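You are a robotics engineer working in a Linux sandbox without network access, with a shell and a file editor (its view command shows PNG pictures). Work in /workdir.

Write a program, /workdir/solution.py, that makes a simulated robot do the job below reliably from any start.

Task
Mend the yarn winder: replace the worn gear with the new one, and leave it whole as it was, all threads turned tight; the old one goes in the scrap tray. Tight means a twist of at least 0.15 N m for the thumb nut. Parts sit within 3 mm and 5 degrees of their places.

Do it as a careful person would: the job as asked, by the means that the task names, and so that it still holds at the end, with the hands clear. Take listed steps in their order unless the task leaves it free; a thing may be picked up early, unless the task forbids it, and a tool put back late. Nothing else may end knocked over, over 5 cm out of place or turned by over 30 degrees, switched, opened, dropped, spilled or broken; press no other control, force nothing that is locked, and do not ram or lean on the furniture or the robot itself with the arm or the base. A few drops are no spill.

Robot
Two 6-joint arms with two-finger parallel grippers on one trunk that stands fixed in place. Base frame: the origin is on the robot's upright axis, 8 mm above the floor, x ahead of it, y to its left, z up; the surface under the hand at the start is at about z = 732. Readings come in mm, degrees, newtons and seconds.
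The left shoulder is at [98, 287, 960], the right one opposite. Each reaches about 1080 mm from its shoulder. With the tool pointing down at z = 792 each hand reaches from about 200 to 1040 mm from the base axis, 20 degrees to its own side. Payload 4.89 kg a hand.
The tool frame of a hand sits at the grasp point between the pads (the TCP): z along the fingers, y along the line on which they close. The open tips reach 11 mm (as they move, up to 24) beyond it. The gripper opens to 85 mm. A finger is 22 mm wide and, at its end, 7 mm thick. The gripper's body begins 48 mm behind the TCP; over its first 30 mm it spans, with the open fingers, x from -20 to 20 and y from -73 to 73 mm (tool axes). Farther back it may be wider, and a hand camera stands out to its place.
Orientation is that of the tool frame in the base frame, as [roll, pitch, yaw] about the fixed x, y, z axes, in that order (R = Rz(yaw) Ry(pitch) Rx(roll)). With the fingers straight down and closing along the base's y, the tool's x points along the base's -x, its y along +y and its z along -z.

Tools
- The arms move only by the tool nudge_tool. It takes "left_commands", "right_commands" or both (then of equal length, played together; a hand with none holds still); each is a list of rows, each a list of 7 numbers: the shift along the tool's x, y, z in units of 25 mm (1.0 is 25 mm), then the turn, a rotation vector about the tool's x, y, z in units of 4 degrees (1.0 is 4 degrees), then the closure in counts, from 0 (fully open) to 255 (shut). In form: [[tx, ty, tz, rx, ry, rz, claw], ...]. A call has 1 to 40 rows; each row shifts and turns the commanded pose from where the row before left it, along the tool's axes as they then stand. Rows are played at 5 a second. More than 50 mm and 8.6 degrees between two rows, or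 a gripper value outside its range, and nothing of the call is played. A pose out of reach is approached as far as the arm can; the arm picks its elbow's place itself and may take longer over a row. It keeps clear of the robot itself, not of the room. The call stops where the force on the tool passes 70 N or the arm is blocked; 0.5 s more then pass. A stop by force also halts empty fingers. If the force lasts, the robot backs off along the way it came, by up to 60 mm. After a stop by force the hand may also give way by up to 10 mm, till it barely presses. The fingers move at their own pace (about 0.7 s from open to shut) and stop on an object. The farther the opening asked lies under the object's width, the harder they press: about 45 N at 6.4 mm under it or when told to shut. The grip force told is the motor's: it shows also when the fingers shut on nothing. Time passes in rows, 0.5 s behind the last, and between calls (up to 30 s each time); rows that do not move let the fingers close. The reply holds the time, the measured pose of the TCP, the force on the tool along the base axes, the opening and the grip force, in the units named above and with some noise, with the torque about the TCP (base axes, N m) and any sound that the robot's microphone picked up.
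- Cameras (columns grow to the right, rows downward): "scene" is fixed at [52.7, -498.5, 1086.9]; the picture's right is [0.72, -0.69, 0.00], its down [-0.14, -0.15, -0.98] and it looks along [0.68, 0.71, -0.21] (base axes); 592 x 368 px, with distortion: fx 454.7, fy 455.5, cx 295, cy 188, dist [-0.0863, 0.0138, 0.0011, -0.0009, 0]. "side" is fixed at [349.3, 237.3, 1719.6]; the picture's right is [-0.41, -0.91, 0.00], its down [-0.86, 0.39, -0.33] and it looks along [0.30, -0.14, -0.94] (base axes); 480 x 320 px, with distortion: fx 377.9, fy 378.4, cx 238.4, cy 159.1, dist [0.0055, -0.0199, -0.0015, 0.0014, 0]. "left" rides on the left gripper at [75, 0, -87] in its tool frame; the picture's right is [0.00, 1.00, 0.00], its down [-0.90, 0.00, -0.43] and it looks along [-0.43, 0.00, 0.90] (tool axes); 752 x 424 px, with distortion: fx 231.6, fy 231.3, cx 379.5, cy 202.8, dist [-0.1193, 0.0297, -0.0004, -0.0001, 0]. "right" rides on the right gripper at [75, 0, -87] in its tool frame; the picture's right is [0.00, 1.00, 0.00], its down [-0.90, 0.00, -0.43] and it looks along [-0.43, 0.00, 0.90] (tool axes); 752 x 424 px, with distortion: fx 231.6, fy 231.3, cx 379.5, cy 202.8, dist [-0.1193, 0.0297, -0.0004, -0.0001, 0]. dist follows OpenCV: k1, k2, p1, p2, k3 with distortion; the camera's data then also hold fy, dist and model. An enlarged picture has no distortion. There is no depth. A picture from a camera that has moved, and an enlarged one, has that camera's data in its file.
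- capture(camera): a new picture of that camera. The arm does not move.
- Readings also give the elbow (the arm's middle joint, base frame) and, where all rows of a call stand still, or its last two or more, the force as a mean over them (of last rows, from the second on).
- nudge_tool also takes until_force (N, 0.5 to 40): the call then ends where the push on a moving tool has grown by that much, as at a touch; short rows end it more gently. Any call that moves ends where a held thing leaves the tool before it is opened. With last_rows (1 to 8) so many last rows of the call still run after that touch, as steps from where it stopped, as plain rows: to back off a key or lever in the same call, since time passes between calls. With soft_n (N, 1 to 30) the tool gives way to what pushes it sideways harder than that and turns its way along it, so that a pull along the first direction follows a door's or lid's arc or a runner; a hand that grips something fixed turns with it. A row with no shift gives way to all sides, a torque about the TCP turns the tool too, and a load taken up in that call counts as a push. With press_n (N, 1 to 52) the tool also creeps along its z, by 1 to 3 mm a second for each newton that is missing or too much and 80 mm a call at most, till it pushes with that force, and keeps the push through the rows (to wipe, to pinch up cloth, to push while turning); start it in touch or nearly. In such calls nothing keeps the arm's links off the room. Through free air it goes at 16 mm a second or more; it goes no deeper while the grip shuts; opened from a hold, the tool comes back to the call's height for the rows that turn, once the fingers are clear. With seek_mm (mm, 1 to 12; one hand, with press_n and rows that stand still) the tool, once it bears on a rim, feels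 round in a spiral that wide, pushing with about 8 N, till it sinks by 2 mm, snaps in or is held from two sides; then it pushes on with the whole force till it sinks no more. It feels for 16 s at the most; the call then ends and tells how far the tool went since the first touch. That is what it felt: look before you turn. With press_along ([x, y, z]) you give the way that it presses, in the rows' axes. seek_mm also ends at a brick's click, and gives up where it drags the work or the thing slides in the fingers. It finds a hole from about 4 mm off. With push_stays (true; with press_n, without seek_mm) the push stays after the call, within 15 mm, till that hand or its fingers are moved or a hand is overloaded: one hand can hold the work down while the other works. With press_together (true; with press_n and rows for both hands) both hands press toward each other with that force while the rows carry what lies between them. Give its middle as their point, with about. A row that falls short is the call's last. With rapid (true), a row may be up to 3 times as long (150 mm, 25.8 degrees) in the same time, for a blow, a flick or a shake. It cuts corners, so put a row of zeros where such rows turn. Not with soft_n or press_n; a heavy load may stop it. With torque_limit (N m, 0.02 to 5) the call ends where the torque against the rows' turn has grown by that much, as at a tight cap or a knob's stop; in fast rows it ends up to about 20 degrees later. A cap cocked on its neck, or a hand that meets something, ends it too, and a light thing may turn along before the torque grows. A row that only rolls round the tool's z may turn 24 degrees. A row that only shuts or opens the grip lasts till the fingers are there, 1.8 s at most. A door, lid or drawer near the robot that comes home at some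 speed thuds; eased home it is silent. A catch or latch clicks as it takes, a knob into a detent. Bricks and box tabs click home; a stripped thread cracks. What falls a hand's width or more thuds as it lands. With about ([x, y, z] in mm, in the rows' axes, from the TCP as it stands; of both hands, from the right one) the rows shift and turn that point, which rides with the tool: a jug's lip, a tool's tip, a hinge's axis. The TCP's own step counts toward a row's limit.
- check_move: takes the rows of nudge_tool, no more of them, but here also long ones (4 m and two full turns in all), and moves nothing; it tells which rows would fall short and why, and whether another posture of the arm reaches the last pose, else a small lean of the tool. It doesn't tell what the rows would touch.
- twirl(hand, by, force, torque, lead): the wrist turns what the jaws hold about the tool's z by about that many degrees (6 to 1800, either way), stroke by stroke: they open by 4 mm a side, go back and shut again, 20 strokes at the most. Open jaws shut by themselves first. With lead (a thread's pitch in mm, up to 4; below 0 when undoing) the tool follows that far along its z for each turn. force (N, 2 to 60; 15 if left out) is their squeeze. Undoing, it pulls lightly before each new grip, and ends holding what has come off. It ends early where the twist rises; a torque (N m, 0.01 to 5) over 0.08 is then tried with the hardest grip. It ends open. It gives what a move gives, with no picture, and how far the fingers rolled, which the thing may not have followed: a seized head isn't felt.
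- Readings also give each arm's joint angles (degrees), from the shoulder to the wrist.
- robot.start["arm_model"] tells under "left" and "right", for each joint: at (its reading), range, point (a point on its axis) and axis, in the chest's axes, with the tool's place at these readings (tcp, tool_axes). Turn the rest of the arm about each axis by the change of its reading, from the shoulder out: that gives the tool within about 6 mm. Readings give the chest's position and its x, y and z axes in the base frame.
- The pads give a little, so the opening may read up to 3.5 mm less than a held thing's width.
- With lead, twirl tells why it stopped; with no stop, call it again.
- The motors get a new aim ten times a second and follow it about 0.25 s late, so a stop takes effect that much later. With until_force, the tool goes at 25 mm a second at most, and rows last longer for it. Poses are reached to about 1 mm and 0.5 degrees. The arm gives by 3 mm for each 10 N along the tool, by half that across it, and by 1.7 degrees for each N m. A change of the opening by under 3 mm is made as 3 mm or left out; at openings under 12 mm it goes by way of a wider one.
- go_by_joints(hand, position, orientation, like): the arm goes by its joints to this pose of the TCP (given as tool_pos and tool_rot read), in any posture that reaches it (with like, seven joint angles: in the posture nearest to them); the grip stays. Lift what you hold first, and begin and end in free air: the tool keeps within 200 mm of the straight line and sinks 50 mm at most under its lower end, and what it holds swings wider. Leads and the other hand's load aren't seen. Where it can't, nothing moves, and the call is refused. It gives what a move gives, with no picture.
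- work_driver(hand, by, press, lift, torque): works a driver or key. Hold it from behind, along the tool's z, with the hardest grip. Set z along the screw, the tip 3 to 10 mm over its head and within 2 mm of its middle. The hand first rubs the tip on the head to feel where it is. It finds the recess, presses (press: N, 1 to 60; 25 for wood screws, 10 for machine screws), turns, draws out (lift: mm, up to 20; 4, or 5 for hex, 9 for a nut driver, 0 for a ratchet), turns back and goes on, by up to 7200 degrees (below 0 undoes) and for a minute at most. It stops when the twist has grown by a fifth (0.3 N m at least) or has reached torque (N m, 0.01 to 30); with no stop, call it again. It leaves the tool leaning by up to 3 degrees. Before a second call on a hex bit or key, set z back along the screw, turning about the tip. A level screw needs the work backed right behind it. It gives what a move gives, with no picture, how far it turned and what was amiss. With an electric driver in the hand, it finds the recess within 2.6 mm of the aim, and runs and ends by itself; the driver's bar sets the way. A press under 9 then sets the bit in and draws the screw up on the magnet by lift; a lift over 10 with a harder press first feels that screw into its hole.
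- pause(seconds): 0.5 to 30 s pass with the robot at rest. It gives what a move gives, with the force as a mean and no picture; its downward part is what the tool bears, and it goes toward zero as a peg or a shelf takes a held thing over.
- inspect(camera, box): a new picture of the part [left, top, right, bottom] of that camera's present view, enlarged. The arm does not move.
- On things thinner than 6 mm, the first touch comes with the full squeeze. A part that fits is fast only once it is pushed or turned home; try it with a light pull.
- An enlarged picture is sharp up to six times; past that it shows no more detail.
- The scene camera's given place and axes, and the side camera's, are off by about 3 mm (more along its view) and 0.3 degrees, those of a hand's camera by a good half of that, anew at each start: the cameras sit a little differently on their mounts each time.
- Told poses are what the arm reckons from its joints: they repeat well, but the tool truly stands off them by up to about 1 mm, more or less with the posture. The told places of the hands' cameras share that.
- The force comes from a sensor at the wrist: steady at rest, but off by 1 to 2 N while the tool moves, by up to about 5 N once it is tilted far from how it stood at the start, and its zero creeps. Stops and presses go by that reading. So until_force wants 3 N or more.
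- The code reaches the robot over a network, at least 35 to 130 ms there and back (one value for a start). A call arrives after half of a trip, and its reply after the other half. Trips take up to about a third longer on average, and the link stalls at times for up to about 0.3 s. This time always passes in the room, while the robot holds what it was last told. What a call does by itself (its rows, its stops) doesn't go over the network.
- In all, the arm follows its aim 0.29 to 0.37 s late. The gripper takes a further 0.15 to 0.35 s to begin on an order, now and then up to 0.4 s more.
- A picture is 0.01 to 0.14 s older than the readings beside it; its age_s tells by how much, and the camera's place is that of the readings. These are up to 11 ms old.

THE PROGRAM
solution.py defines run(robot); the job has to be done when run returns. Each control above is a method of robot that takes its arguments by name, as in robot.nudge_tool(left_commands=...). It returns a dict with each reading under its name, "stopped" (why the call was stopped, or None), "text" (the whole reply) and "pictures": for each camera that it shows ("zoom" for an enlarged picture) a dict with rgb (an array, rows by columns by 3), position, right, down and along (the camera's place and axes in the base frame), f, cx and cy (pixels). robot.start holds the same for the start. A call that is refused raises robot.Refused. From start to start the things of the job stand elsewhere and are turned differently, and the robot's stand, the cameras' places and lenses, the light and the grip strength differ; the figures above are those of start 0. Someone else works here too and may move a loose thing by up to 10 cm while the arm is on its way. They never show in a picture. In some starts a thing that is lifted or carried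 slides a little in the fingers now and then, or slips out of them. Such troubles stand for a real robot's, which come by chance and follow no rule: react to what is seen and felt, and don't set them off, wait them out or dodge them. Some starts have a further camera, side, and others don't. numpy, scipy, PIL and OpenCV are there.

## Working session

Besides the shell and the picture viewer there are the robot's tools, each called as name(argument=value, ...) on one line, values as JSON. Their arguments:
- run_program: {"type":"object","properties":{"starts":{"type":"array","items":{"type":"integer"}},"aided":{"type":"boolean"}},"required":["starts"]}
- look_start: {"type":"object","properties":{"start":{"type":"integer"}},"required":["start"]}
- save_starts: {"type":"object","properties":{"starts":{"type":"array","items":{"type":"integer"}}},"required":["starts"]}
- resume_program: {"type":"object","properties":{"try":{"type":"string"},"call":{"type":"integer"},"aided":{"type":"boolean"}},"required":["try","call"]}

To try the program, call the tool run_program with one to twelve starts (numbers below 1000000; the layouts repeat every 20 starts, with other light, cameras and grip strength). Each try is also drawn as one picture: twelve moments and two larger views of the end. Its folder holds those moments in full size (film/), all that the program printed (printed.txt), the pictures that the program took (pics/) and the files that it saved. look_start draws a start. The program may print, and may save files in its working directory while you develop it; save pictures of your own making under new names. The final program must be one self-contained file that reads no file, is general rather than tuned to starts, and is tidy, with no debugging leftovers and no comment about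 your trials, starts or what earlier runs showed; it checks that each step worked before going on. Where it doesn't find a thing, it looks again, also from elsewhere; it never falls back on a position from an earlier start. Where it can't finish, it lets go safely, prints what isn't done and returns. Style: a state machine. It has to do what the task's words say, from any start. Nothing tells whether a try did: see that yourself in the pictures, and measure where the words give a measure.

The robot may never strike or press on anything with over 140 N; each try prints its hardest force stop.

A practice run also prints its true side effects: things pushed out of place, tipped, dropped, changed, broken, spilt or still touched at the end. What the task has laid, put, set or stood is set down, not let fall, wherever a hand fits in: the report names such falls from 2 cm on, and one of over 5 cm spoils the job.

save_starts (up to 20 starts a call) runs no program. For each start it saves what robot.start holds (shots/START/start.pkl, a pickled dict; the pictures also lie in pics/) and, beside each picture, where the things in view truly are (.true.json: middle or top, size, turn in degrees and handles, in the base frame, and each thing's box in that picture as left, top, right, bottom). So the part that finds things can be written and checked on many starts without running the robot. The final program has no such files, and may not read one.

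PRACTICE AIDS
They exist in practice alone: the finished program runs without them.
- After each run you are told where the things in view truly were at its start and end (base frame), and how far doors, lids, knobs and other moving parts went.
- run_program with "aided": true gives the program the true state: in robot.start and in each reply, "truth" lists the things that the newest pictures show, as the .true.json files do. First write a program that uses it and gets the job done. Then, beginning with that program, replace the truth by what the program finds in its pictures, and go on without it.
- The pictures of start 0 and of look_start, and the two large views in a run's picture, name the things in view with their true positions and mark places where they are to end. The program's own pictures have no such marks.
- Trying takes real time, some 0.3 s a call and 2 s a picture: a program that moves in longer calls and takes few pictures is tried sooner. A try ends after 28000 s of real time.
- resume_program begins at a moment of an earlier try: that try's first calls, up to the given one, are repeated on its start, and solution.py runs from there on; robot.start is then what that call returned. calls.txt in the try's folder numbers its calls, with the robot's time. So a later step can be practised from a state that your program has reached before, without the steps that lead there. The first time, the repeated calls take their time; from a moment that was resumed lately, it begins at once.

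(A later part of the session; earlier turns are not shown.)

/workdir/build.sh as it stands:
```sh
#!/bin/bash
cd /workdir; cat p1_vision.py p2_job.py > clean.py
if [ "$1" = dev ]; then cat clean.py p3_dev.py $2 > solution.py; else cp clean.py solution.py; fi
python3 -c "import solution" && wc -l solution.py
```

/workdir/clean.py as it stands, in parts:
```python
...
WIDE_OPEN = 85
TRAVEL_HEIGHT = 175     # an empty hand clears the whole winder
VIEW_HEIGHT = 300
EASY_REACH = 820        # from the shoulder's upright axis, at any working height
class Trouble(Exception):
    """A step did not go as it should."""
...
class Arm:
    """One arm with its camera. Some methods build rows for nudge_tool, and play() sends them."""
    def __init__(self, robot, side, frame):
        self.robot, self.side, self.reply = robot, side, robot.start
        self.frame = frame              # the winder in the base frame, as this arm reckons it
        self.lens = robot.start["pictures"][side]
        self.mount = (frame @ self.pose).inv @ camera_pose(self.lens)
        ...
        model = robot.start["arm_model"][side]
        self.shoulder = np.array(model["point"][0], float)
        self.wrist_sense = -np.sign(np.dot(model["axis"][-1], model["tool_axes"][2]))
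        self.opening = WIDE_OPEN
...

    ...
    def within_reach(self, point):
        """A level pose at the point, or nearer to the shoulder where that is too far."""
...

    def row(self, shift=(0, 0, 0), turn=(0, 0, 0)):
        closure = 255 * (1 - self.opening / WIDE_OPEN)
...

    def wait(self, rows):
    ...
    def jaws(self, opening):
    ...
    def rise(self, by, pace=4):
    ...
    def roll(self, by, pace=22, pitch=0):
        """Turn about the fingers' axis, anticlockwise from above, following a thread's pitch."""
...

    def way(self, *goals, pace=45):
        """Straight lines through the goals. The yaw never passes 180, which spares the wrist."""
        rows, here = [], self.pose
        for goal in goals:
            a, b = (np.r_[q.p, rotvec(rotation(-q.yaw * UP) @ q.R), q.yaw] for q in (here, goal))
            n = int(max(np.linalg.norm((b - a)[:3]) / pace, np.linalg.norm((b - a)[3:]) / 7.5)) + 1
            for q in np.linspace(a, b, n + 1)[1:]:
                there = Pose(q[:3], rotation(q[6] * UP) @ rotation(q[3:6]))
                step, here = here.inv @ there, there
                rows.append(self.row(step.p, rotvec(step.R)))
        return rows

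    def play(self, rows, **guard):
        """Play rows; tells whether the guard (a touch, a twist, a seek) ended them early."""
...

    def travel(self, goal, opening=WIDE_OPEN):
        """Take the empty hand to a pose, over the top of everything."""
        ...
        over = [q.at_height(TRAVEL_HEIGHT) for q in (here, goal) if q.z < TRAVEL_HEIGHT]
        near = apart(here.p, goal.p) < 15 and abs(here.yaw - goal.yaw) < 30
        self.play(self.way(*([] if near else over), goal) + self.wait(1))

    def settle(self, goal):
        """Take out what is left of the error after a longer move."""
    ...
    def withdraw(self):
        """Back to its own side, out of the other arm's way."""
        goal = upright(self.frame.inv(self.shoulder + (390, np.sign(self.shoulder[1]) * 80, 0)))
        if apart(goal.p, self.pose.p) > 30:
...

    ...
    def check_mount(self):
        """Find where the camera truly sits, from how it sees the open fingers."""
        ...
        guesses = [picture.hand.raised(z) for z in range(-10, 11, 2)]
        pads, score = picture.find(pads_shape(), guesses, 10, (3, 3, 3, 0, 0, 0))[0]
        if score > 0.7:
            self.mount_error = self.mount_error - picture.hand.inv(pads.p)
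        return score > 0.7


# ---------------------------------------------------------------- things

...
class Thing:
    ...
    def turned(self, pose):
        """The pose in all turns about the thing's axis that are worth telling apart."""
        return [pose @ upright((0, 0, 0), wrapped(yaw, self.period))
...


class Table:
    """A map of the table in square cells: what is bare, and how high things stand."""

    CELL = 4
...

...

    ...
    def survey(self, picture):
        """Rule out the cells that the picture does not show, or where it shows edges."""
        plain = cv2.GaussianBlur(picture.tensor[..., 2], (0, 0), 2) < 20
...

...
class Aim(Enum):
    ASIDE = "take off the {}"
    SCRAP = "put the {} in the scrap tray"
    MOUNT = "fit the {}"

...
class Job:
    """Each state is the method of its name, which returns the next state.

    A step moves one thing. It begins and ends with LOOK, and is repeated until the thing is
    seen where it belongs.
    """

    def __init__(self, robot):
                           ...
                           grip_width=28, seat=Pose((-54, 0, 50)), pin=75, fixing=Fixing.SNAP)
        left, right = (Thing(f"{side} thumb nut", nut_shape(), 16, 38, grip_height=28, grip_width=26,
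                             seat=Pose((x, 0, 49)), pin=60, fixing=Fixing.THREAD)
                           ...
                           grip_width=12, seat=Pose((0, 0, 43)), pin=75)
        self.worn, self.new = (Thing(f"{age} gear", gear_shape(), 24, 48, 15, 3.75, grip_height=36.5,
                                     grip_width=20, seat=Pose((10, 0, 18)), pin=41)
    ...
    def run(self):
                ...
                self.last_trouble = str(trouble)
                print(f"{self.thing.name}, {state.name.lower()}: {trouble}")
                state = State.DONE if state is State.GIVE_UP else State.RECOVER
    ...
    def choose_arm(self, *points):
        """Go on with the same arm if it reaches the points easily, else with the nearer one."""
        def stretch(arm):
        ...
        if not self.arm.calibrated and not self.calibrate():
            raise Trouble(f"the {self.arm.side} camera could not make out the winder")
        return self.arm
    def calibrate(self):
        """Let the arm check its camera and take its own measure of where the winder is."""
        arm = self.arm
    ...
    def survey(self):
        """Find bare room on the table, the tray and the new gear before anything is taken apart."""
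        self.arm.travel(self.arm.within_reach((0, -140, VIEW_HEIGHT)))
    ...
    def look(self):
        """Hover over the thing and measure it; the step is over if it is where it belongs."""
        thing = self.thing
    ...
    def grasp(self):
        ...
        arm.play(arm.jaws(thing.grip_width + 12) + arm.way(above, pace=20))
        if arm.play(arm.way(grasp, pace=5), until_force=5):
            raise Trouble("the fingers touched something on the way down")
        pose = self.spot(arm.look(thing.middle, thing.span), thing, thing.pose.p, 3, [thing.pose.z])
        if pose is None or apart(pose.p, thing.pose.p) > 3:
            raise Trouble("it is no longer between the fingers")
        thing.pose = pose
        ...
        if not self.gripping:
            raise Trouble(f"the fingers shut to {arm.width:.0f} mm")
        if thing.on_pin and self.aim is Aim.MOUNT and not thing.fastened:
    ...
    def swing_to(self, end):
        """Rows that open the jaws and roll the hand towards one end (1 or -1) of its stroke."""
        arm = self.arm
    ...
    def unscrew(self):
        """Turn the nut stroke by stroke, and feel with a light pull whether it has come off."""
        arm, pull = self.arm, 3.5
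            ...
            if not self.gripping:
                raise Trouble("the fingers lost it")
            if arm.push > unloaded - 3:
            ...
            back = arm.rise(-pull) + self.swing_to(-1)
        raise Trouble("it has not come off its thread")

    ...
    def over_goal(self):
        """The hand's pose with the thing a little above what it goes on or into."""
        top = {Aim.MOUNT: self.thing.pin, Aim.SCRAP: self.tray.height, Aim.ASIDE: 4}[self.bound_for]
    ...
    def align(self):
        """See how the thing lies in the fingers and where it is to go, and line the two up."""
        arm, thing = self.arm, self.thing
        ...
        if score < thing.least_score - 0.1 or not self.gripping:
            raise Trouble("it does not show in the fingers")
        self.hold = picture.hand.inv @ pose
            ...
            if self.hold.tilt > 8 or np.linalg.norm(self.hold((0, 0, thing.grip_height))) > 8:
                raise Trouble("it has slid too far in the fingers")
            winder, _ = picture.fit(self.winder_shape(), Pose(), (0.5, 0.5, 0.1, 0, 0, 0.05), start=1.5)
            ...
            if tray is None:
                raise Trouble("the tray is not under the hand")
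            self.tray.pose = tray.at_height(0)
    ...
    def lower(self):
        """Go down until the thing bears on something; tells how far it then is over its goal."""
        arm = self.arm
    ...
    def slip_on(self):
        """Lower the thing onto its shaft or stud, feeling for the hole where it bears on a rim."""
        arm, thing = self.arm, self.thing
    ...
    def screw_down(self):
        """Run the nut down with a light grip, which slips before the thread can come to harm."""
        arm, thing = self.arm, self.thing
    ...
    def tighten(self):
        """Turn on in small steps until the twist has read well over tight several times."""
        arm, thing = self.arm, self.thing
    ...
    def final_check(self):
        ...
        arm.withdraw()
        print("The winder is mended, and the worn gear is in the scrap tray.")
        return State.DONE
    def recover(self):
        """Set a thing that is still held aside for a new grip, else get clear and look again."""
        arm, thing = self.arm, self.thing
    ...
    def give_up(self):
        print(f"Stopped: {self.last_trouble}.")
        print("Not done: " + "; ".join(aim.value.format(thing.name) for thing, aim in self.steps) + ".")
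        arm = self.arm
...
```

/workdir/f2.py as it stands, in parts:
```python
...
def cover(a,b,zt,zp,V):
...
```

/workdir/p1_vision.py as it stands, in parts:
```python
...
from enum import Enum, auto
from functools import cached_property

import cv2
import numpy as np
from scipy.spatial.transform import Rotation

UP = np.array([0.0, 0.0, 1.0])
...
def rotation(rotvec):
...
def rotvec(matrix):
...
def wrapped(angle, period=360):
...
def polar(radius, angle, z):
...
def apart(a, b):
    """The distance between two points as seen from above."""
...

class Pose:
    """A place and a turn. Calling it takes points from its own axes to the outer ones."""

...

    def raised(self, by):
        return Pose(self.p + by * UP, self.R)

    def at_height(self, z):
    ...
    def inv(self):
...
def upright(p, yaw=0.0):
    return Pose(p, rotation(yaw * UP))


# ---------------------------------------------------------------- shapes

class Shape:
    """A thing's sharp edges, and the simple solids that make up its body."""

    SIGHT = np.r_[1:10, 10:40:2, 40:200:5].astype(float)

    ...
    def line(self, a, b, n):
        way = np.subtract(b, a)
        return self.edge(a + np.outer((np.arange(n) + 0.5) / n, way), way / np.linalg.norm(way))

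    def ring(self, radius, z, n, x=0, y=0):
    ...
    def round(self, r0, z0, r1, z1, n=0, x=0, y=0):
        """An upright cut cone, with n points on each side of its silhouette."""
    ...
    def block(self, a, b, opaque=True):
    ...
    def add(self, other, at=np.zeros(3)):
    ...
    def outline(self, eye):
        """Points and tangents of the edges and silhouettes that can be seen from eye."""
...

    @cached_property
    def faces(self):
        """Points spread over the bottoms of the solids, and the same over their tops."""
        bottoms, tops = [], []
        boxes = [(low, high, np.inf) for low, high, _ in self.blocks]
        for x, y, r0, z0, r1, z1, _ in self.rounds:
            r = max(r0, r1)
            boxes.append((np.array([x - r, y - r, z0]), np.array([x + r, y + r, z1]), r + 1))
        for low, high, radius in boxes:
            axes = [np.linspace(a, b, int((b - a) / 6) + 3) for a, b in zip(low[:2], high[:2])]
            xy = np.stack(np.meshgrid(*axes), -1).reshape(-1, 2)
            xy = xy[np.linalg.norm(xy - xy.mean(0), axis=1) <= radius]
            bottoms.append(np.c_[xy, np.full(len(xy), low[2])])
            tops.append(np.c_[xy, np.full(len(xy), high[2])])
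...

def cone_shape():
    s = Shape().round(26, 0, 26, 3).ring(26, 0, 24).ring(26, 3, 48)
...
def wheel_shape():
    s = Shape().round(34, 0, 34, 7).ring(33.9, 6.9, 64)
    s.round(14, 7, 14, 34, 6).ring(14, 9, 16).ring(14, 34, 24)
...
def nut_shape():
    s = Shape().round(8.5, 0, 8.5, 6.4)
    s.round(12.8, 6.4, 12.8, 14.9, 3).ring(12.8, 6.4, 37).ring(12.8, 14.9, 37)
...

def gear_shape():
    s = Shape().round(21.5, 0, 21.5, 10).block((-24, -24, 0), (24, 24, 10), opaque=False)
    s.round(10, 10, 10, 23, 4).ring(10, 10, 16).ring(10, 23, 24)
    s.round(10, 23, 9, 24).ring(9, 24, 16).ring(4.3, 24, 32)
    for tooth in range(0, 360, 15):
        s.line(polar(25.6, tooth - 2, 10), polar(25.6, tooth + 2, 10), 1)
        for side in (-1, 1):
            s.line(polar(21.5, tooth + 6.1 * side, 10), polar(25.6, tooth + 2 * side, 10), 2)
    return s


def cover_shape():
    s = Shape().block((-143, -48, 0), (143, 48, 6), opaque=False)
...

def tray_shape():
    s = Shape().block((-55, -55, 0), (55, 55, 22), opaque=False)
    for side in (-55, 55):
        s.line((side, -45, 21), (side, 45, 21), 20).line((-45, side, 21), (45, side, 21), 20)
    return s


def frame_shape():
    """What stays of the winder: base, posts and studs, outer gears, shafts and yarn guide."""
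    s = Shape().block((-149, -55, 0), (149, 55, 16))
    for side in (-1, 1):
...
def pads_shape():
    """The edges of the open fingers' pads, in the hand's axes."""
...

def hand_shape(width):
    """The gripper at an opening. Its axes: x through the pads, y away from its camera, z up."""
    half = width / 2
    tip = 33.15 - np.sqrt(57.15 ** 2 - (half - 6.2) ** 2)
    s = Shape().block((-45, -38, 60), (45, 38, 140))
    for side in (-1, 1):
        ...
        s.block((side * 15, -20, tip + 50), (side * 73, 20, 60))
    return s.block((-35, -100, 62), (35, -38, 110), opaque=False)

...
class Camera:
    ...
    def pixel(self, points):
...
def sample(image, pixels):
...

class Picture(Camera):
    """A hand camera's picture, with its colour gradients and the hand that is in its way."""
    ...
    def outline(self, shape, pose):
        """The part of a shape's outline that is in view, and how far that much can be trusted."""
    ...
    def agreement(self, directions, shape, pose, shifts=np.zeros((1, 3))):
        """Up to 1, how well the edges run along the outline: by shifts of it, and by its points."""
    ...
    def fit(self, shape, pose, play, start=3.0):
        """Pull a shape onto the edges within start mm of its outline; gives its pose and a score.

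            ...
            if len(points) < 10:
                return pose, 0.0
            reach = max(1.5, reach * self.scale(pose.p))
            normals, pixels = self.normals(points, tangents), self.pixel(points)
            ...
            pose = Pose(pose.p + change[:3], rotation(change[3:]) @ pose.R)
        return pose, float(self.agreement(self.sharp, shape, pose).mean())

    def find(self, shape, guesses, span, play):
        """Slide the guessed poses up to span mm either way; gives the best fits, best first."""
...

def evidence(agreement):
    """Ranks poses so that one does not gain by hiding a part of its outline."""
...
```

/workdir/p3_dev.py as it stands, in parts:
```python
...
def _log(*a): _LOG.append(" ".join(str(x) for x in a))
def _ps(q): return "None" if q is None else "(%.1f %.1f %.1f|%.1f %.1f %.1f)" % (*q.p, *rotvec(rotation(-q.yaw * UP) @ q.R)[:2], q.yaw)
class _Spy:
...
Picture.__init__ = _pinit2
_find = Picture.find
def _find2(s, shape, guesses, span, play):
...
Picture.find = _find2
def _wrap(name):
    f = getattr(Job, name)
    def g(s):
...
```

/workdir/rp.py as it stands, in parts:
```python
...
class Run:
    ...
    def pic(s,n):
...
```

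run_program(starts=[0], aided=true)

```text
start 0: the program ran to its end; ended at 85 s after 33 calls; force stops 0; side effects: none; picture: runs/014_start0/film.png
truly, at the start (base frame, mm): large gear middle [641.0, 163.0, 762.0], turned -89.0 degrees; small gear middle [643.0, 55.0, 762.0], turned -89.0 degrees; new gear middle [679.0, 336.0, 744.0], turned 23.0 degrees; gear cover middle [642.0, 109.0, 789.0], turned -89.0 degrees; thumb nut middle [639.0, 234.0, 789.0], turned -89.0 degrees; thumb nut middle [645.0, -16.0, 789.0], turned -89.0 degrees; hand wheel middle [641.0, 163.0, 800.0], turned -89.0 degrees; winding cone middle [643.0, 55.0, 824.0], turned -89.0 degrees; worn gear middle [642.0, 99.0, 762.0], turned -89.0 degrees; scrap tray top [739.0, -169.0, 736.0], turned -89.0 degrees; scrap tray middle [739.0, -169.0, 743.0], turned -89.0 degrees
truly, at the end (base frame, mm): large gear middle [641.0, 163.0, 762.0], turned -89.0 degrees; small gear middle [643.0, 55.0, 762.0], turned -89.0 degrees; new gear middle [679.0, 336.0, 744.0], turned 23.0 degrees; gear cover middle [642.0, 109.0, 789.0], turned -89.0 degrees; thumb nut middle [639.0, 234.0, 789.0], turned -89.0 degrees; thumb nut middle [645.0, -16.0, 789.0], turned -89.0 degrees; hand wheel middle [641.0, 163.0, 800.0], turned -89.0 degrees; winding cone middle [643.0, 55.0, 824.0], turned -89.0 degrees; worn gear middle [642.0, 99.0, 762.0], turned -89.0 degrees; scrap tray top [739.0, -169.0, 736.0], turned -89.0 degrees; scrap tray middle [739.0, -169.0, 743.0], turned -89.0 degrees; leaflet middle [913.0, 161.0, 865.0], turned -103.0 degrees
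(1 is at the shoulder); short by 18.0 mm and 8.0 degrees; another posture of the arm reaches the last pose)'
CHK {'stopped': None, 'every row is in reach': '', 'truth': [{'name': 'large gear', 'centre': [641.0, 163.0, 762.0], 'size': [79.0, 79.0, 24.0], 'yaw': -89.0, 'tilt': 0, 'foot_top_z': [750.0, 774.0]}, {'name': 'small gear', 'centre': [643.0, 55.0, 762.0], 'size': [39.0, 39.0, 24.0], 'yaw': -89.0, 'tilt': 0, 'foot_top_z': [750.0, 774.0]}, {'name': 'new gear', 'centre': [679.0, 336.0, 744.0], 'size': [47.0, 47.0, 24.0], 'yaw': 23.0, 'tilt': 0, 'foot_top_z': [732.0, 756.0]}, {'name': 'gear cover', 'centre': [642.0, 109.0, 789.0], 'size': [286.0, 96.0, 28.0], 'yaw': -89.0, 'tilt': 0, 'foot_top_z': [775.0, 803.0]}, {'name': 'thumb nut', 'centre': [639.0, 234.0, 789.0], 'size': [26.0, 26.0, 16.0], 'yaw': -89.0, 'tilt': 0, 'foot_top_z': [781.0, 797.0]}, {'name': 'thumb nut', 'centre': [645.0, -16.0, 789.0], 'size': [26.0, 26.0, 16.0], 'yaw': -89.0, 'tilt': 0, 'foot_top_z': [781.0, 797.0]}, {'name': 'hand wheel', 'centre': [641.0, 163.0, 800.0], 'size': [68.0, 68.0, 36.0], 'yaw': -89.0, 'tilt': 0, 'foot_top_z': [782.0, 818.0]}, {'name': 'winding cone', 'centre': [643.0, 55.0, 824.0], 'size': [52.0, 52.0, 83.0], 'yaw': -89.0, 'tilt': 0, 'foot_top_z': [782.0, 865.0]}, {'name': 'worn gear', 'centre': [642.0, 99.0, 762.0], 'size': [47.0, 47.0, 24.0], 'yaw': -89.0, 'tilt': 0, 'foot_top_z': [750.0, 774.0]}, {'name': 'scrap tray', 'top': [739.0, -169.0, 736.0], 'size': [96.0, 96.0], 'yaw': -89.0}, {'name': 'scrap tray', 'centre': [739.0, -169.0, 743.0], 'size': [110.0, 110.0, 22.0], 'yaw': -89.0, 'tilt': 0, 'foot_top_z': [732.0, 754.0]}]} 'every row is in reach'
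0 0 touch z 23.9 tilt 0.1 [0.2, -0.7, 0.4] [16.9, 25.6, 0.0, 126.1, 151.8, 89.9, 18.4]
   free [0.7, -0.4, -0.1]
0 45 touch z 24.4 tilt 44.9 [0.1, 0.6, 0.1] [26.5, 46.8, 0.0, 140.5, 228.7, 109.4, 20.5]
   free [0.0, 0.6, -1.5]
0 55 touch z 34.9 tilt 55.2 [-0.2, 1.1, -1.8] [28.8, 54.3, 0.0, 139.3, 244.8, 114.3, 18.4]
   free [-0.1, 0.5, -2.0]
90 45 touch z 23.9 tilt 45.2 [-0.8, -0.8, -0.3] [33.6, 38.8, 0.0, 104.5, 113.3, 125.5, 134.9]
   free [-0.8, -1.0, -1.2]
-90 45 touch z 25.7 tilt 45.0 [0.6, 0.0, 3.2] [-5.8, 31.6, 0.0, 137.7, 164.7, 45.2, -96.2]
   free [1.1, 0.3, 0.9]
90 -45 touch z 25.2 tilt 45.2 [0.3, 0.0, 2.0] [-5.9, 31.8, 0.0, 137.9, 165.2, 45.0, 83.4]
   free [0.9, -0.1, 1.2]
-90 -45 touch z 23.9 tilt 45.2 [-0.3, -1.4, 0.1] [33.6, 38.9, 0.0, 104.3, 113.1, 125.4, -45.0]
   free [-0.1, -0.7, -1.3]
```

```bash
cd /workdir && head -3 runs/014_start0/printed.txt | sed "s/'truth'.*}\]}//" | cut -c1-700
```

```text
CHK {'stopped': None, 'every row is in reach': '',  'every row is in reach'
CHK {'stopped': None, 'left hand would fall short': 'row 13, 14, 15, 16, 17, 18, 19, 20 (row 13: joint 3 at its end (1 is at the shoulder); short by 44.0 mm and 0.0 degrees; no clear posture reaches the last pose from here)',  'left hand would fall short: row 13, 14, 15, 16, 17, 18, 19, 20 (row 13: joint 3 at its end (1 is at the shoulder); short by 44.0 mm and 0.0 degrees; no clear posture reaches the last pose from here)'
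CHK {'stopped': None, 'left hand would fall short': 'row 23, 24, 25 (row 23: joint 6 at its end (1 is at the shoulder); short by 18.0 mm and 8.0 degrees; another posture of the arm reaches the last pose)',  'left hand would fall short: row 23, 24, 25 (row 23: joint 6 at its end (1 is at the shoulder); short by 18.0 mm and 8.0 degrees; another posture of the arm reaches the last pose)'
```

View /workdir/runs/014_start0/film.png

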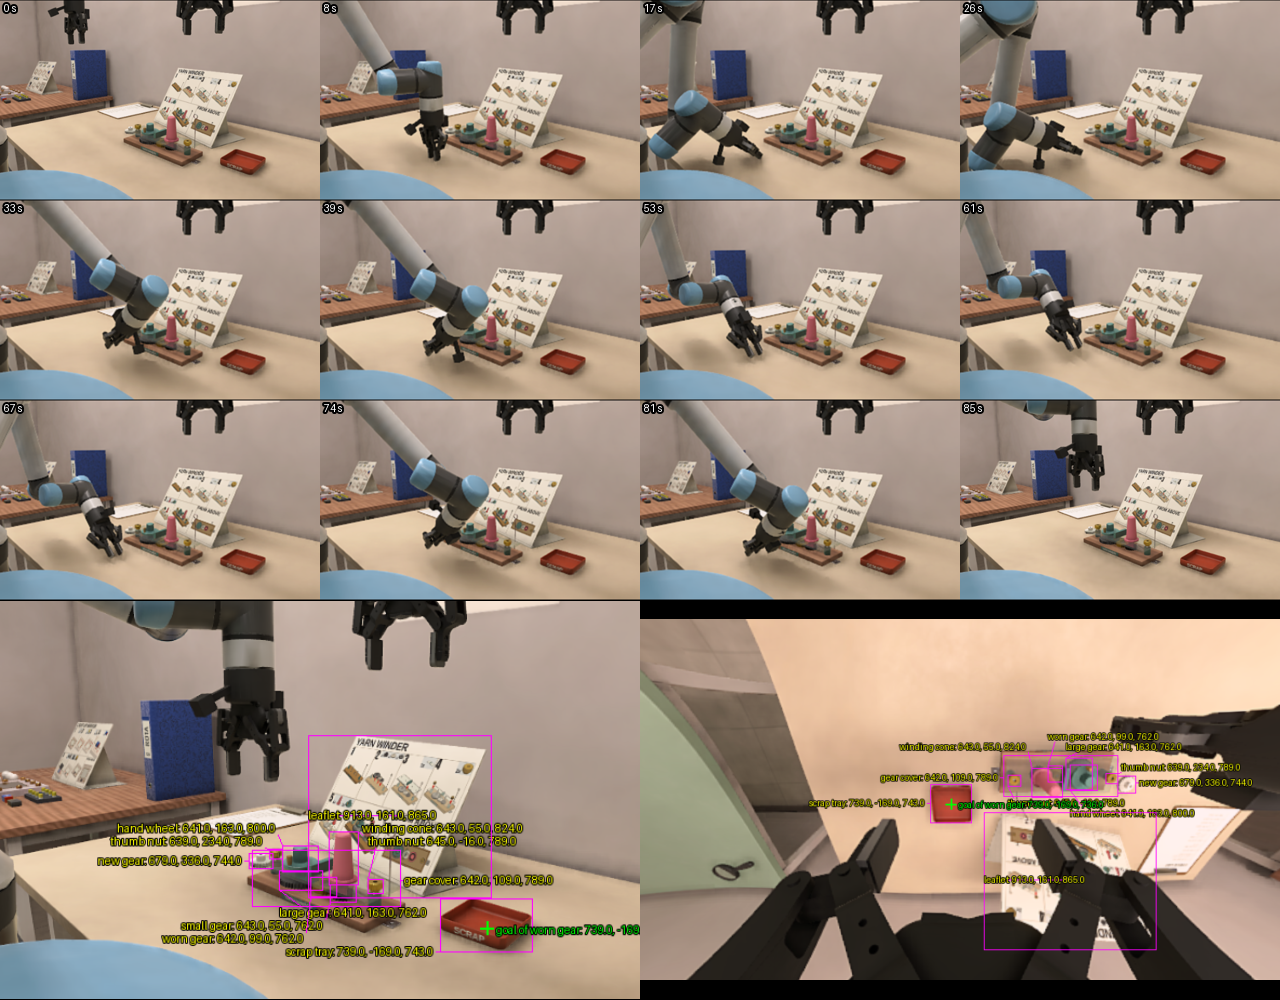

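```bash
cd /workdir && python3 - <<'EOF'
def sub(s,a,b):
    assert s.count(a)==1,(s.count(a),a)
    return s.replace(a,b)
def cut(s,a,b,new):
    i=s.index(a); j=s.index(b,i) if b else len(s)
    return s[:i]+new+s[j:]
s=open('p1_vision.py').read()
s=sub(s,'''class Pose:
''','''def grid(xs, ys, zs=0.0):
    return np.stack(np.meshgrid(xs, ys, zs), -1).reshape(-1, 3).astype(float)


def spread(a, b, gap):
    return np.linspace(a, b, int((b - a) / gap) + 2)


class Pose:
''')
s=sub(s,'''    def raised(self, by):
''','''    def turned(self, turn, about):
        return Pose(about, rotation(turn)) @ Pose(self.p - about, self.R)

    def raised(self, by):
''')
s=sub(s,'''    return Pose(p, rotation(yaw * UP))
''','''    return Pose(p, rotation(yaw * UP))


def between(start, goal, pace):
    """Poses on the straight line to a goal. The yaw never passes 180, which spares the wrist."""
    a, b = (np.r_[q.p, rotvec(rotation(-q.yaw * UP) @ q.R), q.yaw] for q in (start, goal))
    n = int(max(norm((b - a)[:3]) / pace, norm((b - a)[3:]) / 7)) + 1
    return [upright(q[:3], q[6]) @ Pose(R=rotation(q[3:6])) for q in np.linspace(a, b, n + 1)[1:]]
''')
s=sub(s,"import numpy as np\n","import numpy as np\nfrom numpy.linalg import norm\n")
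s=s.replace("np.linalg.norm","norm")
s=cut(s,"    @cached_property\n    def faces","def cone_shape",'''    @cached_property
    def cloud(self):
        """Points spread through the solids."""
        parts = [grid(*(spread(a, b, 6) for a, b in zip(low, high))) for low, high, _ in self.blocks]
        for x, y, r0, z0, r1, z1, _ in self.rounds:
            gap = 6 / max(r0, r1)
            disc = np.array([polar(r, a, 0) for r in spread(0, 1, gap) for a in range(0, 360, 10)])
            for z in spread(z0, z1, 6):
                parts.append(disc * np.interp(z, (z0, z1), (r0, r1)) + (x, y, z))
        return np.vstack(parts)


''')
s=sub(s,"round(34, 0, 34, 7).ring(33.9, 6.9, 64)","round(34, 0, 34, 7).ring(33.9, 6.9, 64).ring(33.9, 0.1, 40).ring(4.3, 0, 24)")
s=sub(s,"s = Shape().round(8.5, 0, 8.5, 6.4)","s = Shape().round(8.5, 0, 8.5, 6.4, 3).ring(4.3, 0, 24).ring(8.5, 0.2, 24).ring(8.5, 6.4, 12)")
s=cut(s,"def gear_shape","def cover_shape",'''def gear_shape():
    s = Shape().round(25.6, 0, 25.6, 10).ring(4.3, 0, 32)
    s.round(10, 10, 10, 23, 4).ring(10, 10, 16).ring(10, 23, 24)
    s.round(10, 23, 9, 24).ring(9, 24, 16).ring(4.3, 24, 32)
    for tooth, z in product(range(0, 360, 15), (0, 10)):
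        s.line(polar(25.6, tooth - 2, z), polar(25.6, tooth + 2, z), 1)
        for side in (-1, 1):
            s.line(polar(21.5, tooth + 6.1 * side, z), polar(25.6, tooth + 2 * side, z), 2)
    return s


''')
s=sub(s,"from functools import cached_property\n","from functools import cached_property\nfrom itertools import product\n")
s=cut(s,"def tray_shape","def frame_shape",'''def tray_shape():
    s = Shape().block((-55, -55, 0), (55, 55, 4))
    for side in (-55, 55):
        s.line((side, -45, 21), (side, 45, 21), 20).line((-45, side, 21), (45, side, 21), 20)
        s.block((0.9 * side, -55, 4), (side, 55, 22), opaque=False)
        s.block((-55, 0.9 * side, 4), (55, side, 22), opaque=False)
    return s


''')
s=sub(s,'''def hand_shape(width):''','''def finger_length(width):
    """How far the finger tips reach beyond the tool's centre point at an opening."""
    return np.sqrt(57.15 ** 2 - (width / 2 - 6.2) ** 2) - 33.15


def hand_shape(width):''')
s=sub(s,'''    half = width / 2
    tip = 33.15 - np.sqrt(57.15 ** 2 - (half - 6.2) ** 2)
''','''    half, tip = width / 2, -finger_length(width)
''')
s=sub(s,"(-35, -100, 62), (35, -38, 110)","(-35, -103, 82), (35, -38, 115)")
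s=cut(s,"    def find(self, shape","def evidence",'''    def find(self, shape, guesses, span, play, step=1.0):
        """Slide the guessed poses up to span mm either way; gives the best fits, best first."""
        scale = self.scale(guesses[0].p)
        step = max(step, 2.5 / scale)
        directions = self.directions(0.6 * step * scale)
        tiles = int(np.ceil(span / 30))
        half = span / tiles
        shifts = grid(*[spread(-half, half, step)] * 2)
        peaks = []
        for middle in grid(*[np.linspace(half - span, span - half, tiles)] * 2):
            merits = np.array([evidence(self.agreement(directions, shape, Pose(middle) @ guess, shifts))
                               for guess in guesses])
            for k in np.argsort(-merits.max(1))[:max(1, 4 // tiles)]:
                peaks.append((merits[k].max(), Pose(middle + shifts[merits[k].argmax()]) @ guesses[k]))
        peaks.sort(key=lambda peak: -peak[0])
        fits = [self.fit(shape, pose, play, start=2 + step) for _, pose in peaks[:6]]
        return sorted(fits, key=lambda fit: -fit.evidence)


''')
s=sub(s,"                return pose, 0.0\n","                return Fit(pose, 0.0, 0.0)\n")
s=sub(s,'''        return pose, float(self.agreement(self.sharp, shape, pose).mean())
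''','''        agreement = self.agreement(self.sharp, shape, pose)
        return Fit(pose, agreement.mean(), evidence(agreement)[0])
''')
s=sub(s,"within start mm of its outline; gives its pose and a score.","within start mm of its outline.")
i=s.index("def evidence"); ev=s[i:]; s=s[:i].rstrip()+"\n"
s=sub(s,"class Picture(Camera):",ev+'''

class Fit(NamedTuple):
    pose: Pose
    score: float  # from 0 to 1, how much of the outline lies on edges
    evidence: float


class Picture(Camera):''')
s=sub(s,"from itertools import product\n","from itertools import product\nfrom typing import NamedTuple\n")
open('p1_vision.py','w').write(s)

s=open('p2_job.py').read().replace("np.linalg.norm","norm")
# ---- arm
s=sub(s,'''np.array(model["point"][0], float)
''','''np.add(robot.start["chest position"], model["point"][0])
        self.outward = np.sign(self.shoulder[1])
''')
s=sub(s,"np.sign(self.shoulder[1]) * 80","80 * self.outward")
s=sub(s,'''    def row(self, shift''','''    def wrist_joints(self, hand):
        """Where the wrist's three joints are for a pose of the hand; None if it is out of reach."""
        shoulder, last = self.frame.inv(self.shoulder), hand(242 * UP)
        x, y, _ = last - shoulder
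        heading = np.arctan2(y, x) + self.outward * np.arcsin(min(1, 134 / np.hypot(x, y)))
        across = polar(1, np.degrees(heading) + 90, 0)
        link = np.cross(across, hand.R[:, 2])
        link /= norm(link)
        first = last - 100 * link + 130 * self.outward * across
        if 230 < norm(first - shoulder) < 810 and link @ hand.R[:, 1] > -0.96:
            return np.array([first, last - 100 * link, last])
        return None

    def row(self, shift''')
s=cut(s,"    def way(self","    def play(",'''    def way(self, *goals, pace=45):
        """Straight lines through the goals, at a slower pace where they lead down among things."""
        rows, here = [], self.pose
        for goal in goals:
            down = goal.z < min(here.z, TRAVEL_HEIGHT) - 1
            for there in between(here, goal, min(pace, 12) if down else pace):
                step, here = here.inv @ there, there
                rows.append(self.row(step.p, rotvec(step.R)))
        return rows

''')
s=sub(s,'''        near = apart(here.p, goal.p) < 15 and abs(here.yaw - goal.yaw) < 30
''','''        change = here.inv @ goal
        near = apart(here.p, goal.p) < 15 and abs(change.yaw) < 30 and change.tilt < 8
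''')
s=sub(s,'''        pads, score = picture.find(pads_shape(), guesses, 10, (3, 3, 3, 0, 0, 0))[0]
        if score > 0.7:
            self.mount_error = self.mount_error - picture.hand.inv(pads.p)
        return score > 0.7''','''        pads = picture.find(pads_shape(), guesses, 10, (3, 3, 3, 0, 0, 0))[0]
        if pads.score > 0.7:
            self.mount_error = self.mount_error - picture.hand.inv(pads.pose.p)
        return pads.score > 0.7''')
i=s.index("# ---------------------------------------------------------------- things")
open('p2_arm.py','w').write(s[:i].rstrip()+"\n")
EOF
cat > p2_things.py <<'EOF'


# ---------------------------------------------------------------- things

SEEN = 0.5      # the least score at which a thing counts as found
MAX_LEAN = 45   # of the hand, with its finger tips at the table


class Fixing(Enum):
    LOOSE = auto()
    SNAP = auto()
    THREAD = auto()


@dataclass
class Grip:
    """A place where the pads can hold a thing, and how the hand may be turned against it."""
    height: float
    width: float
    spins: Sequence = range(0, 360, 5)
    pitches: Sequence = range(-180, 180, 5)

    @property
    def depth(self):
        """From the tool's centre point to where the pads bear."""
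        return finger_length(self.width) - 6.5


@dataclass(eq=False)
class Thing:
    name: str
    shape: Shape
    height: float
    span: float                 # a picture of it has to reach this far from its middle
    grips: Sequence = ()        # it is fitted by the first, with the hand along its axis
    tilts: Sequence = (0,)      # roughly how it may lie after a fall
    period: float = 1           # it looks the same after such a turn (1: round)
    yaw_step: float = 1         # turns that are tried when looking for it
    seat: Pose = None           # its foot's pose in the winder
    pin: float = 0              # the top of the shaft or stud that it goes on
    fixing: Fixing = Fixing.LOOSE
    least_score: float = SEEN
    pose: Pose = None           # where it was last seen
    secured: bool = True        # set down, snapped on or screwed tight since it was last lifted

    def middle_at(self, pose):
        return pose(UP * self.height / 2)

    def bottom_at(self, pose):
        return pose(self.shape.cloud)[:, 2].min()

    @property
    def middle(self):
        return self.middle_at(self.pose)

    @property
    def on_pin(self):
        upright_part = self.pose is not None and self.seat is not None and self.pose.tilt < 15
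        return upright_part and apart(self.pose.p, self.seat.p) < 2.5 and self.pose.z < self.pin - 1

    @property
    def in_place(self):
        return self.on_pin and abs(self.pose.z - self.seat.z) < 1.5

    @property
    def yaw_play(self):
        return 3 if self.period > 1 else 0

    def spun(self, pose):
        """The pose in all turns about the thing's axis that are worth telling apart."""
        return [pose @ upright((0, 0, 0), wrapped(yaw, self.period))
                for yaw in np.arange(0, self.period, self.yaw_step)]

    def resting(self, point, turn):
        """The pose in which it rests on a level surface at a point, turned as given."""
        pose = Pose(R=turn)
        return Pose(point - np.r_[self.middle_at(pose)[:2], self.bottom_at(pose)], turn)

    def spot(self, picture, guesses, span):
        """Where it shows, if it differs from a guess only by a level shift and a spin."""
        guesses = [pose for guess in guesses for pose in self.spun(guess)]
        fits = picture.find(self.shape, guesses, span, (4, 4, 1, 0, 0, self.yaw_play))
        return [fit for fit in fits if fit.score > self.least_score]

    def spot_fallen(self, picture, around, span, levels):
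        """Where it shows, if it lies anyhow at about one of these levels."""
        spins = range(-30, 31, 10) if self.period == 180 else [0]
        turns = [rotation(polar(tilt, heading, 0)) @ rotation((self.pose.yaw + spin) * UP)
                 for tilt, spin in product(self.tilts, spins)
                 for heading in spread(0, 360, 15 / (np.sin(np.radians(tilt)) + 1e-3))[1:]]
        guesses = [self.resting(np.r_[around[:2], z], turn) for z, turn in product(levels, turns)]
        rough = picture.find(self.shape, guesses, span, (4,) * 6, step=self.span / 20)
        fits = sorted((self.refine(picture, fit) for fit in rough), key=lambda fit: -fit.evidence)
        return [fit._replace(pose=self.grounded(picture, fit.pose)) for fit in fits
                if fit.score > self.least_score and self.bottom_at(fit.pose) > -25]

    def refine(self, picture, fit):
        for angle, step in ((10, 2), (4, 1)):
            middle = self.middle_at(fit.pose)
            depth = 0.025 * step * (middle - picture.pose.p)
            guesses = [Pose(k * depth) @ fit.pose.turned(turn, middle)
                       for k, turn in product((-1, 0, 1), grid(*[(-angle, 0, angle)] * 3))]
            fit = picture.find(self.shape, guesses, 3 * step, (4,) * 6, step)[0]
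        return picture.find(self.shape, self.spun(fit.pose), 2, (4,) * 6)[0]

    def grounded(self, picture, pose):
        """A picture tells little of depth: what seems to be near the table is taken to be on it."""
        bottom, sight = self.bottom_at(pose), self.middle_at(pose) - picture.pose.p
        return Pose(-sight * bottom / sight[2]) @ pose if bottom < 0.025 * norm(sight) else pose

    def grasps(self, yaw):
        """The ways to take it as (grip, hand's pose), best first; hands near a yaw are preferred.

        Where the hand cannot lean as far as the thing does, it should lean far enough to stand
        the thing up by leaning the other way.
        """
        options = []
        for rank, grip in enumerate(self.grips):
            angles = np.array(list(product(grip.spins, grip.pitches)))
            turns = self.pose.R @ Rotation.from_euler("ZX", angles, degrees=True).as_matrix()
            steep = turns[:, 2, 2] > np.cos(np.radians(MAX_LEAN + 1))
            for pitch, turn in zip(np.abs(angles[steep, 1]), turns[steep]):
                hand = Pose(self.pose(grip.height * UP), turn) @ Pose(grip.depth * UP)
                cost = 50 * bool(rank or pitch) + 4 * max(0, pitch - MAX_LEAN)
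                cost += max(hand.tilt, pitch) + 60 * abs(turn[2, 0]) + abs(hand.yaw - yaw) / 10
                if abs(hand.yaw) < 145:
                    options.append((cost, grip, hand))
        return [option[1:] for option in sorted(options, key=lambda option: option[0])]


def thumb_nut(side, x):
    return Thing(f"{side} thumb nut", nut_shape(), 16, 38, [Grip(11, 26)], (0, 28, 56, 90, 180),
                 seat=Pose((x, 0, 49)), pin=60, fixing=Fixing.THREAD)


def gear(age, least_score):
    return Thing(f"{age} gear", gear_shape(), 24, 48, [Grip(19, 20, pitches=[0]), Grip(5, 48)],
                 (0, 20, 40, 90, 140, 180), period=15, yaw_step=3.75,
                 seat=Pose((10, 0, 18)), pin=41, least_score=least_score)


def winding_cone():
    return Thing("winding cone", cone_shape(), 83, 62, [Grip(45, 33)], (0, 20, 75, 99),
                 seat=Pose((54, 0, 50)), pin=75, fixing=Fixing.SNAP)


def hand_wheel():
    grips = [Grip(18, 28, spins=range(-40, 41, 5), pitches=[0]), Grip(4, 68)]
    return Thing("hand wheel", wheel_shape(), 36, 55, grips, (0, 20, 40, 130, 180), period=360,
                 yaw_step=12, seat=Pose((-54, 0, 50)), pin=75, fixing=Fixing.SNAP)


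def gear_cover():
    return Thing("gear cover", cover_shape(), 28, 85, [Grip(15.5, 12, spins=(0, 180), pitches=[0])],
                 (0, 18), period=180, yaw_step=2.5, seat=Pose((0, 0, 43)), pin=75)


def scrap_tray():
    return Thing("scrap tray", tray_shape(), 22, 85, period=90, yaw_step=5)


class Table:
    """A map of the table in square cells: what is bare, and how high things stand."""

    CELL = 4
    PLACES = grid(np.arange(-700, 700, CELL), np.arange(-500, 500, CELL)).reshape(250, 350, 3)
    SPOTS = grid(np.arange(-330, 331, 15), np.arange(-270, -20, 15))

    def __init__(self):
        self.unfit = np.zeros(self.PLACES.shape[:2], bool)

    def cells(self, points):
        index = np.rint((points - self.PLACES[0, 0])[..., 1::-1] / self.CELL).astype(int)
        return tuple(np.moveaxis(np.clip(index, 0, np.array(self.unfit.shape) - 1), -1, 0))

    def survey(self, picture):
        """Rule out the cells that the picture does not show, or where it shows edges."""
        plain = cv2.GaussianBlur(picture.tensor[..., 2], (0, 0), 2) < 20
        plain = sample(plain.astype(np.uint8), picture.pixel(self.PLACES))
        self.unfit = cv2.erode(plain, np.ones((9, 9), np.uint8)) == 0

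    def rule_out(self, shape, pose):
        self.unfit[self.cells(pose(shape.cloud))] = True

    def skyline(self, obstacles, margin):
        heights = np.zeros(self.unfit.shape, np.float32)
        for shape, pose in obstacles:
            points = pose(shape.cloud)
            np.maximum.at(heights, self.cells(points), points[:, 2])
        heights = cv2.morphologyEx(heights, cv2.MORPH_CLOSE, np.ones((3, 3), np.uint8))
        size = 2 * round(margin / self.CELL) + 1
        return cv2.dilate(heights, cv2.getStructuringElement(cv2.MORPH_ELLIPSE, (size, size)))

    def clearance(self, skyline, points):
        """The least room in height under any of the points."""
        return float((points[..., 2] - skyline[self.cells(points)]).min())

    def free_spots(self, thing, obstacles):
        """Places to lay a thing aside: first the bare and roomy ones near its seat."""
        footprint = np.unique(thing.shape.cloud * (1, 1, 0) // self.CELL, axis=0) * self.CELL
        under = self.cells(self.SPOTS[:, None] + footprint)
        crowded = (self.skyline(obstacles, 36)[under] > 0).any(1)
        cost = norm(self.SPOTS - thing.seat.p, axis=1)
        return self.SPOTS[np.argsort(cost + 2000 * self.unfit[under].mean(1) + 5000 * crowded)]
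EOF
cat > p2_job.py <<'EOF'


# ---------------------------------------------------------------- the job

class Aim(Enum):
    ASIDE = "take off the {}"
    SCRAP = "put the {} in the scrap tray"
    MOUNT = "fit the {}"


class State(Enum):
    FIND_WINDER = auto()
    SURVEY = auto()
    LOOK = auto()
    SEARCH = auto()
    GRASP = auto()
    UNSCREW = auto()
    DRAW_OFF = auto()
    CARRY = auto()
    ALIGN = auto()
    SET_DOWN = auto()
    SLIP_ON = auto()
    PRESS_HOME = auto()
    SCREW_DOWN = auto()
    TIGHTEN = auto()
    LET_GO = auto()
    NEXT_STEP = auto()
    FINAL_CHECK = auto()
    FINISH = auto()
    RECOVER = auto()
    GIVE_UP = auto()
    DONE = auto()


RESTING_LEVELS = (0, 24, 49)    # table or tray, base or gears, cover
VIEW_YAWS = (0, 0, 70, -70)     # each setback brings the next one
TALLEST_PART = 84
PITCH = 1.25
STROKE = 240
FIRM = 0.25                     # N m; the task asks for 0.15
STATES_PER_STEP = 150
TROUBLES_PER_STEP = 8


class Job:
    """Each state is the method of its name, which returns the next state.

    A step moves one thing. It begins and ends with LOOK, and is repeated until the thing is
    seen where it belongs.
    """

    def __init__(self, robot):
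        self.robot = robot
        ahead = upright((680, 0, 735), -90)
        self.arms = [Arm(robot, side, ahead) for side in ("right", "left")]
        self.arm = self.arms[0]
        self.table, self.frame = Table(), frame_shape()

        self.cone, self.wheel, self.cover = winding_cone(), hand_wheel(), gear_cover()
        self.worn, self.new, self.tray = gear("worn", SEEN - 0.1), gear("new", SEEN), scrap_tray()
        left, right = thumb_nut("left", -125), thumb_nut("right", 125)
        stack = [self.cone, right, self.wheel, left, self.cover]
        for thing in stack + [self.worn]:
            thing.pose = thing.seat
        self.things = stack + [self.worn, self.new, self.tray]
        self.steps = [(thing, Aim.ASIDE) for thing in stack] + [(self.worn, Aim.SCRAP)]
        self.steps += [(thing, Aim.MOUNT) for thing in [self.new] + stack[::-1]]

        self.grip = None        # by which the thing is taken
        self.hold = None        # its pose in the hand's axes, while it is carried
        self.bound_for = None   # the aim of this carry: the step's, or ASIDE for a new grip
        self.goal = None        # the place that it is carried to, with the hand's yaw there
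        self.leads = None       # the search that is under way
        self.checked = False
        self.states = self.troubles = self.setbacks = 0

    def run(self):
        state = State.FIND_WINDER
        while state is not State.DONE:
            self.states += 1
            if self.states > STATES_PER_STEP or self.troubles > TROUBLES_PER_STEP:
                state = State.GIVE_UP
            try:
                state = getattr(self, state.name.lower())()
            except (Trouble, self.robot.Refused) as trouble:
                print(f"{self.thing.name}, {state.name.lower()}: {trouble}")
                self.troubles += 1
                state = State.DONE if state is State.GIVE_UP else State.RECOVER

    # -------- what is known

    @property
    def thing(self):
        return self.steps[0][0]

    @property
    def aim(self):
        return self.steps[0][1]

    @property
    def gripping(self):
        return self.arm.opening < self.grip.width and -7 < self.arm.width - self.grip.width < 6

    @property
    def laden(self):
        """Whether the thing is still in the fingers, if only by a corner."""
        return self.hold is not None and self.arm.width > self.arm.opening + 4

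    def obstacles(self):
        others = [t for t in self.things if t.pose is not None and t is not self.thing]
        return [(self.frame, Pose())] + [(t.shape, t.pose) for t in others]

    def winder_shape(self):
        shape = Shape().add(self.frame)
        for thing in self.things:
            if thing.in_place and thing not in (self.worn, self.new):
                shape.add(thing.shape, thing.seat.p)
        return shape

    def is_another(self, thing, fit):
        """Whether what was found is a thing of the same make that is known to be there."""
        return any(apart(other.middle, thing.middle_at(fit.pose)) < 15 for other in self.things
                   if other is not thing and other.pose is not None and other.height == thing.height)

    def achieved(self):
        thing = self.thing
        if not thing.secured or thing.pose.tilt > 4:
            return False
        if self.aim is Aim.MOUNT:
            askew = thing is self.wheel and abs(wrapped(thing.pose.yaw - thing.seat.yaw)) > 4
            return thing.in_place and not askew
        if self.aim is Aim.SCRAP:
            return np.abs(self.tray.pose.inv(thing.pose.p)).max() < 32
        return thing.pose.z < 3

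    # -------- planning

    def places(self, aim):
        """Where the thing can go, best first. Room is kept for the cover until it is off."""
        if aim is not Aim.ASIDE:
            return [self.thing.seat.p if aim is Aim.MOUNT else self.tray.pose(4 * UP)]
        obstacles = self.obstacles()
        if (self.cover, Aim.ASIDE) in self.steps[1:]:
            kept = self.table.free_spots(self.cover, obstacles)[0]
            obstacles.append((self.cover.shape, Pose(kept)))
        return self.table.free_spots(self.thing, obstacles)

    def arm_fits(self, hand, skyline):
        """Whether the arm reaches a pose with its wrist clear of things and of the leaflet."""
        joints = self.arm.wrist_joints(hand)
        return (joints is not None and self.table.clearance(skyline, joints) > 65
                and joints[-1, 1] < max(hand.p[1], 60) + 20)

    def plan_grasp(self):
        """The best grasp for which there is room, a little higher up where need be."""
        thing, obstacles = self.thing, self.obstacles()
        options = thing.grasps(self.arm.pose.yaw)
        if thing.on_pin:
            return options[0]
        wide = self.table.skyline(obstacles, 60)
        sweeps = {grip.width: hand_shape(grip.width).add(hand_shape(grip.width + 12)).cloud
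                  for grip in thing.grips}
        for margin in (4, 0):
            skyline = self.table.skyline(obstacles, margin)
            for grip, hand in options:
                if self.arm_fits(hand, wide):
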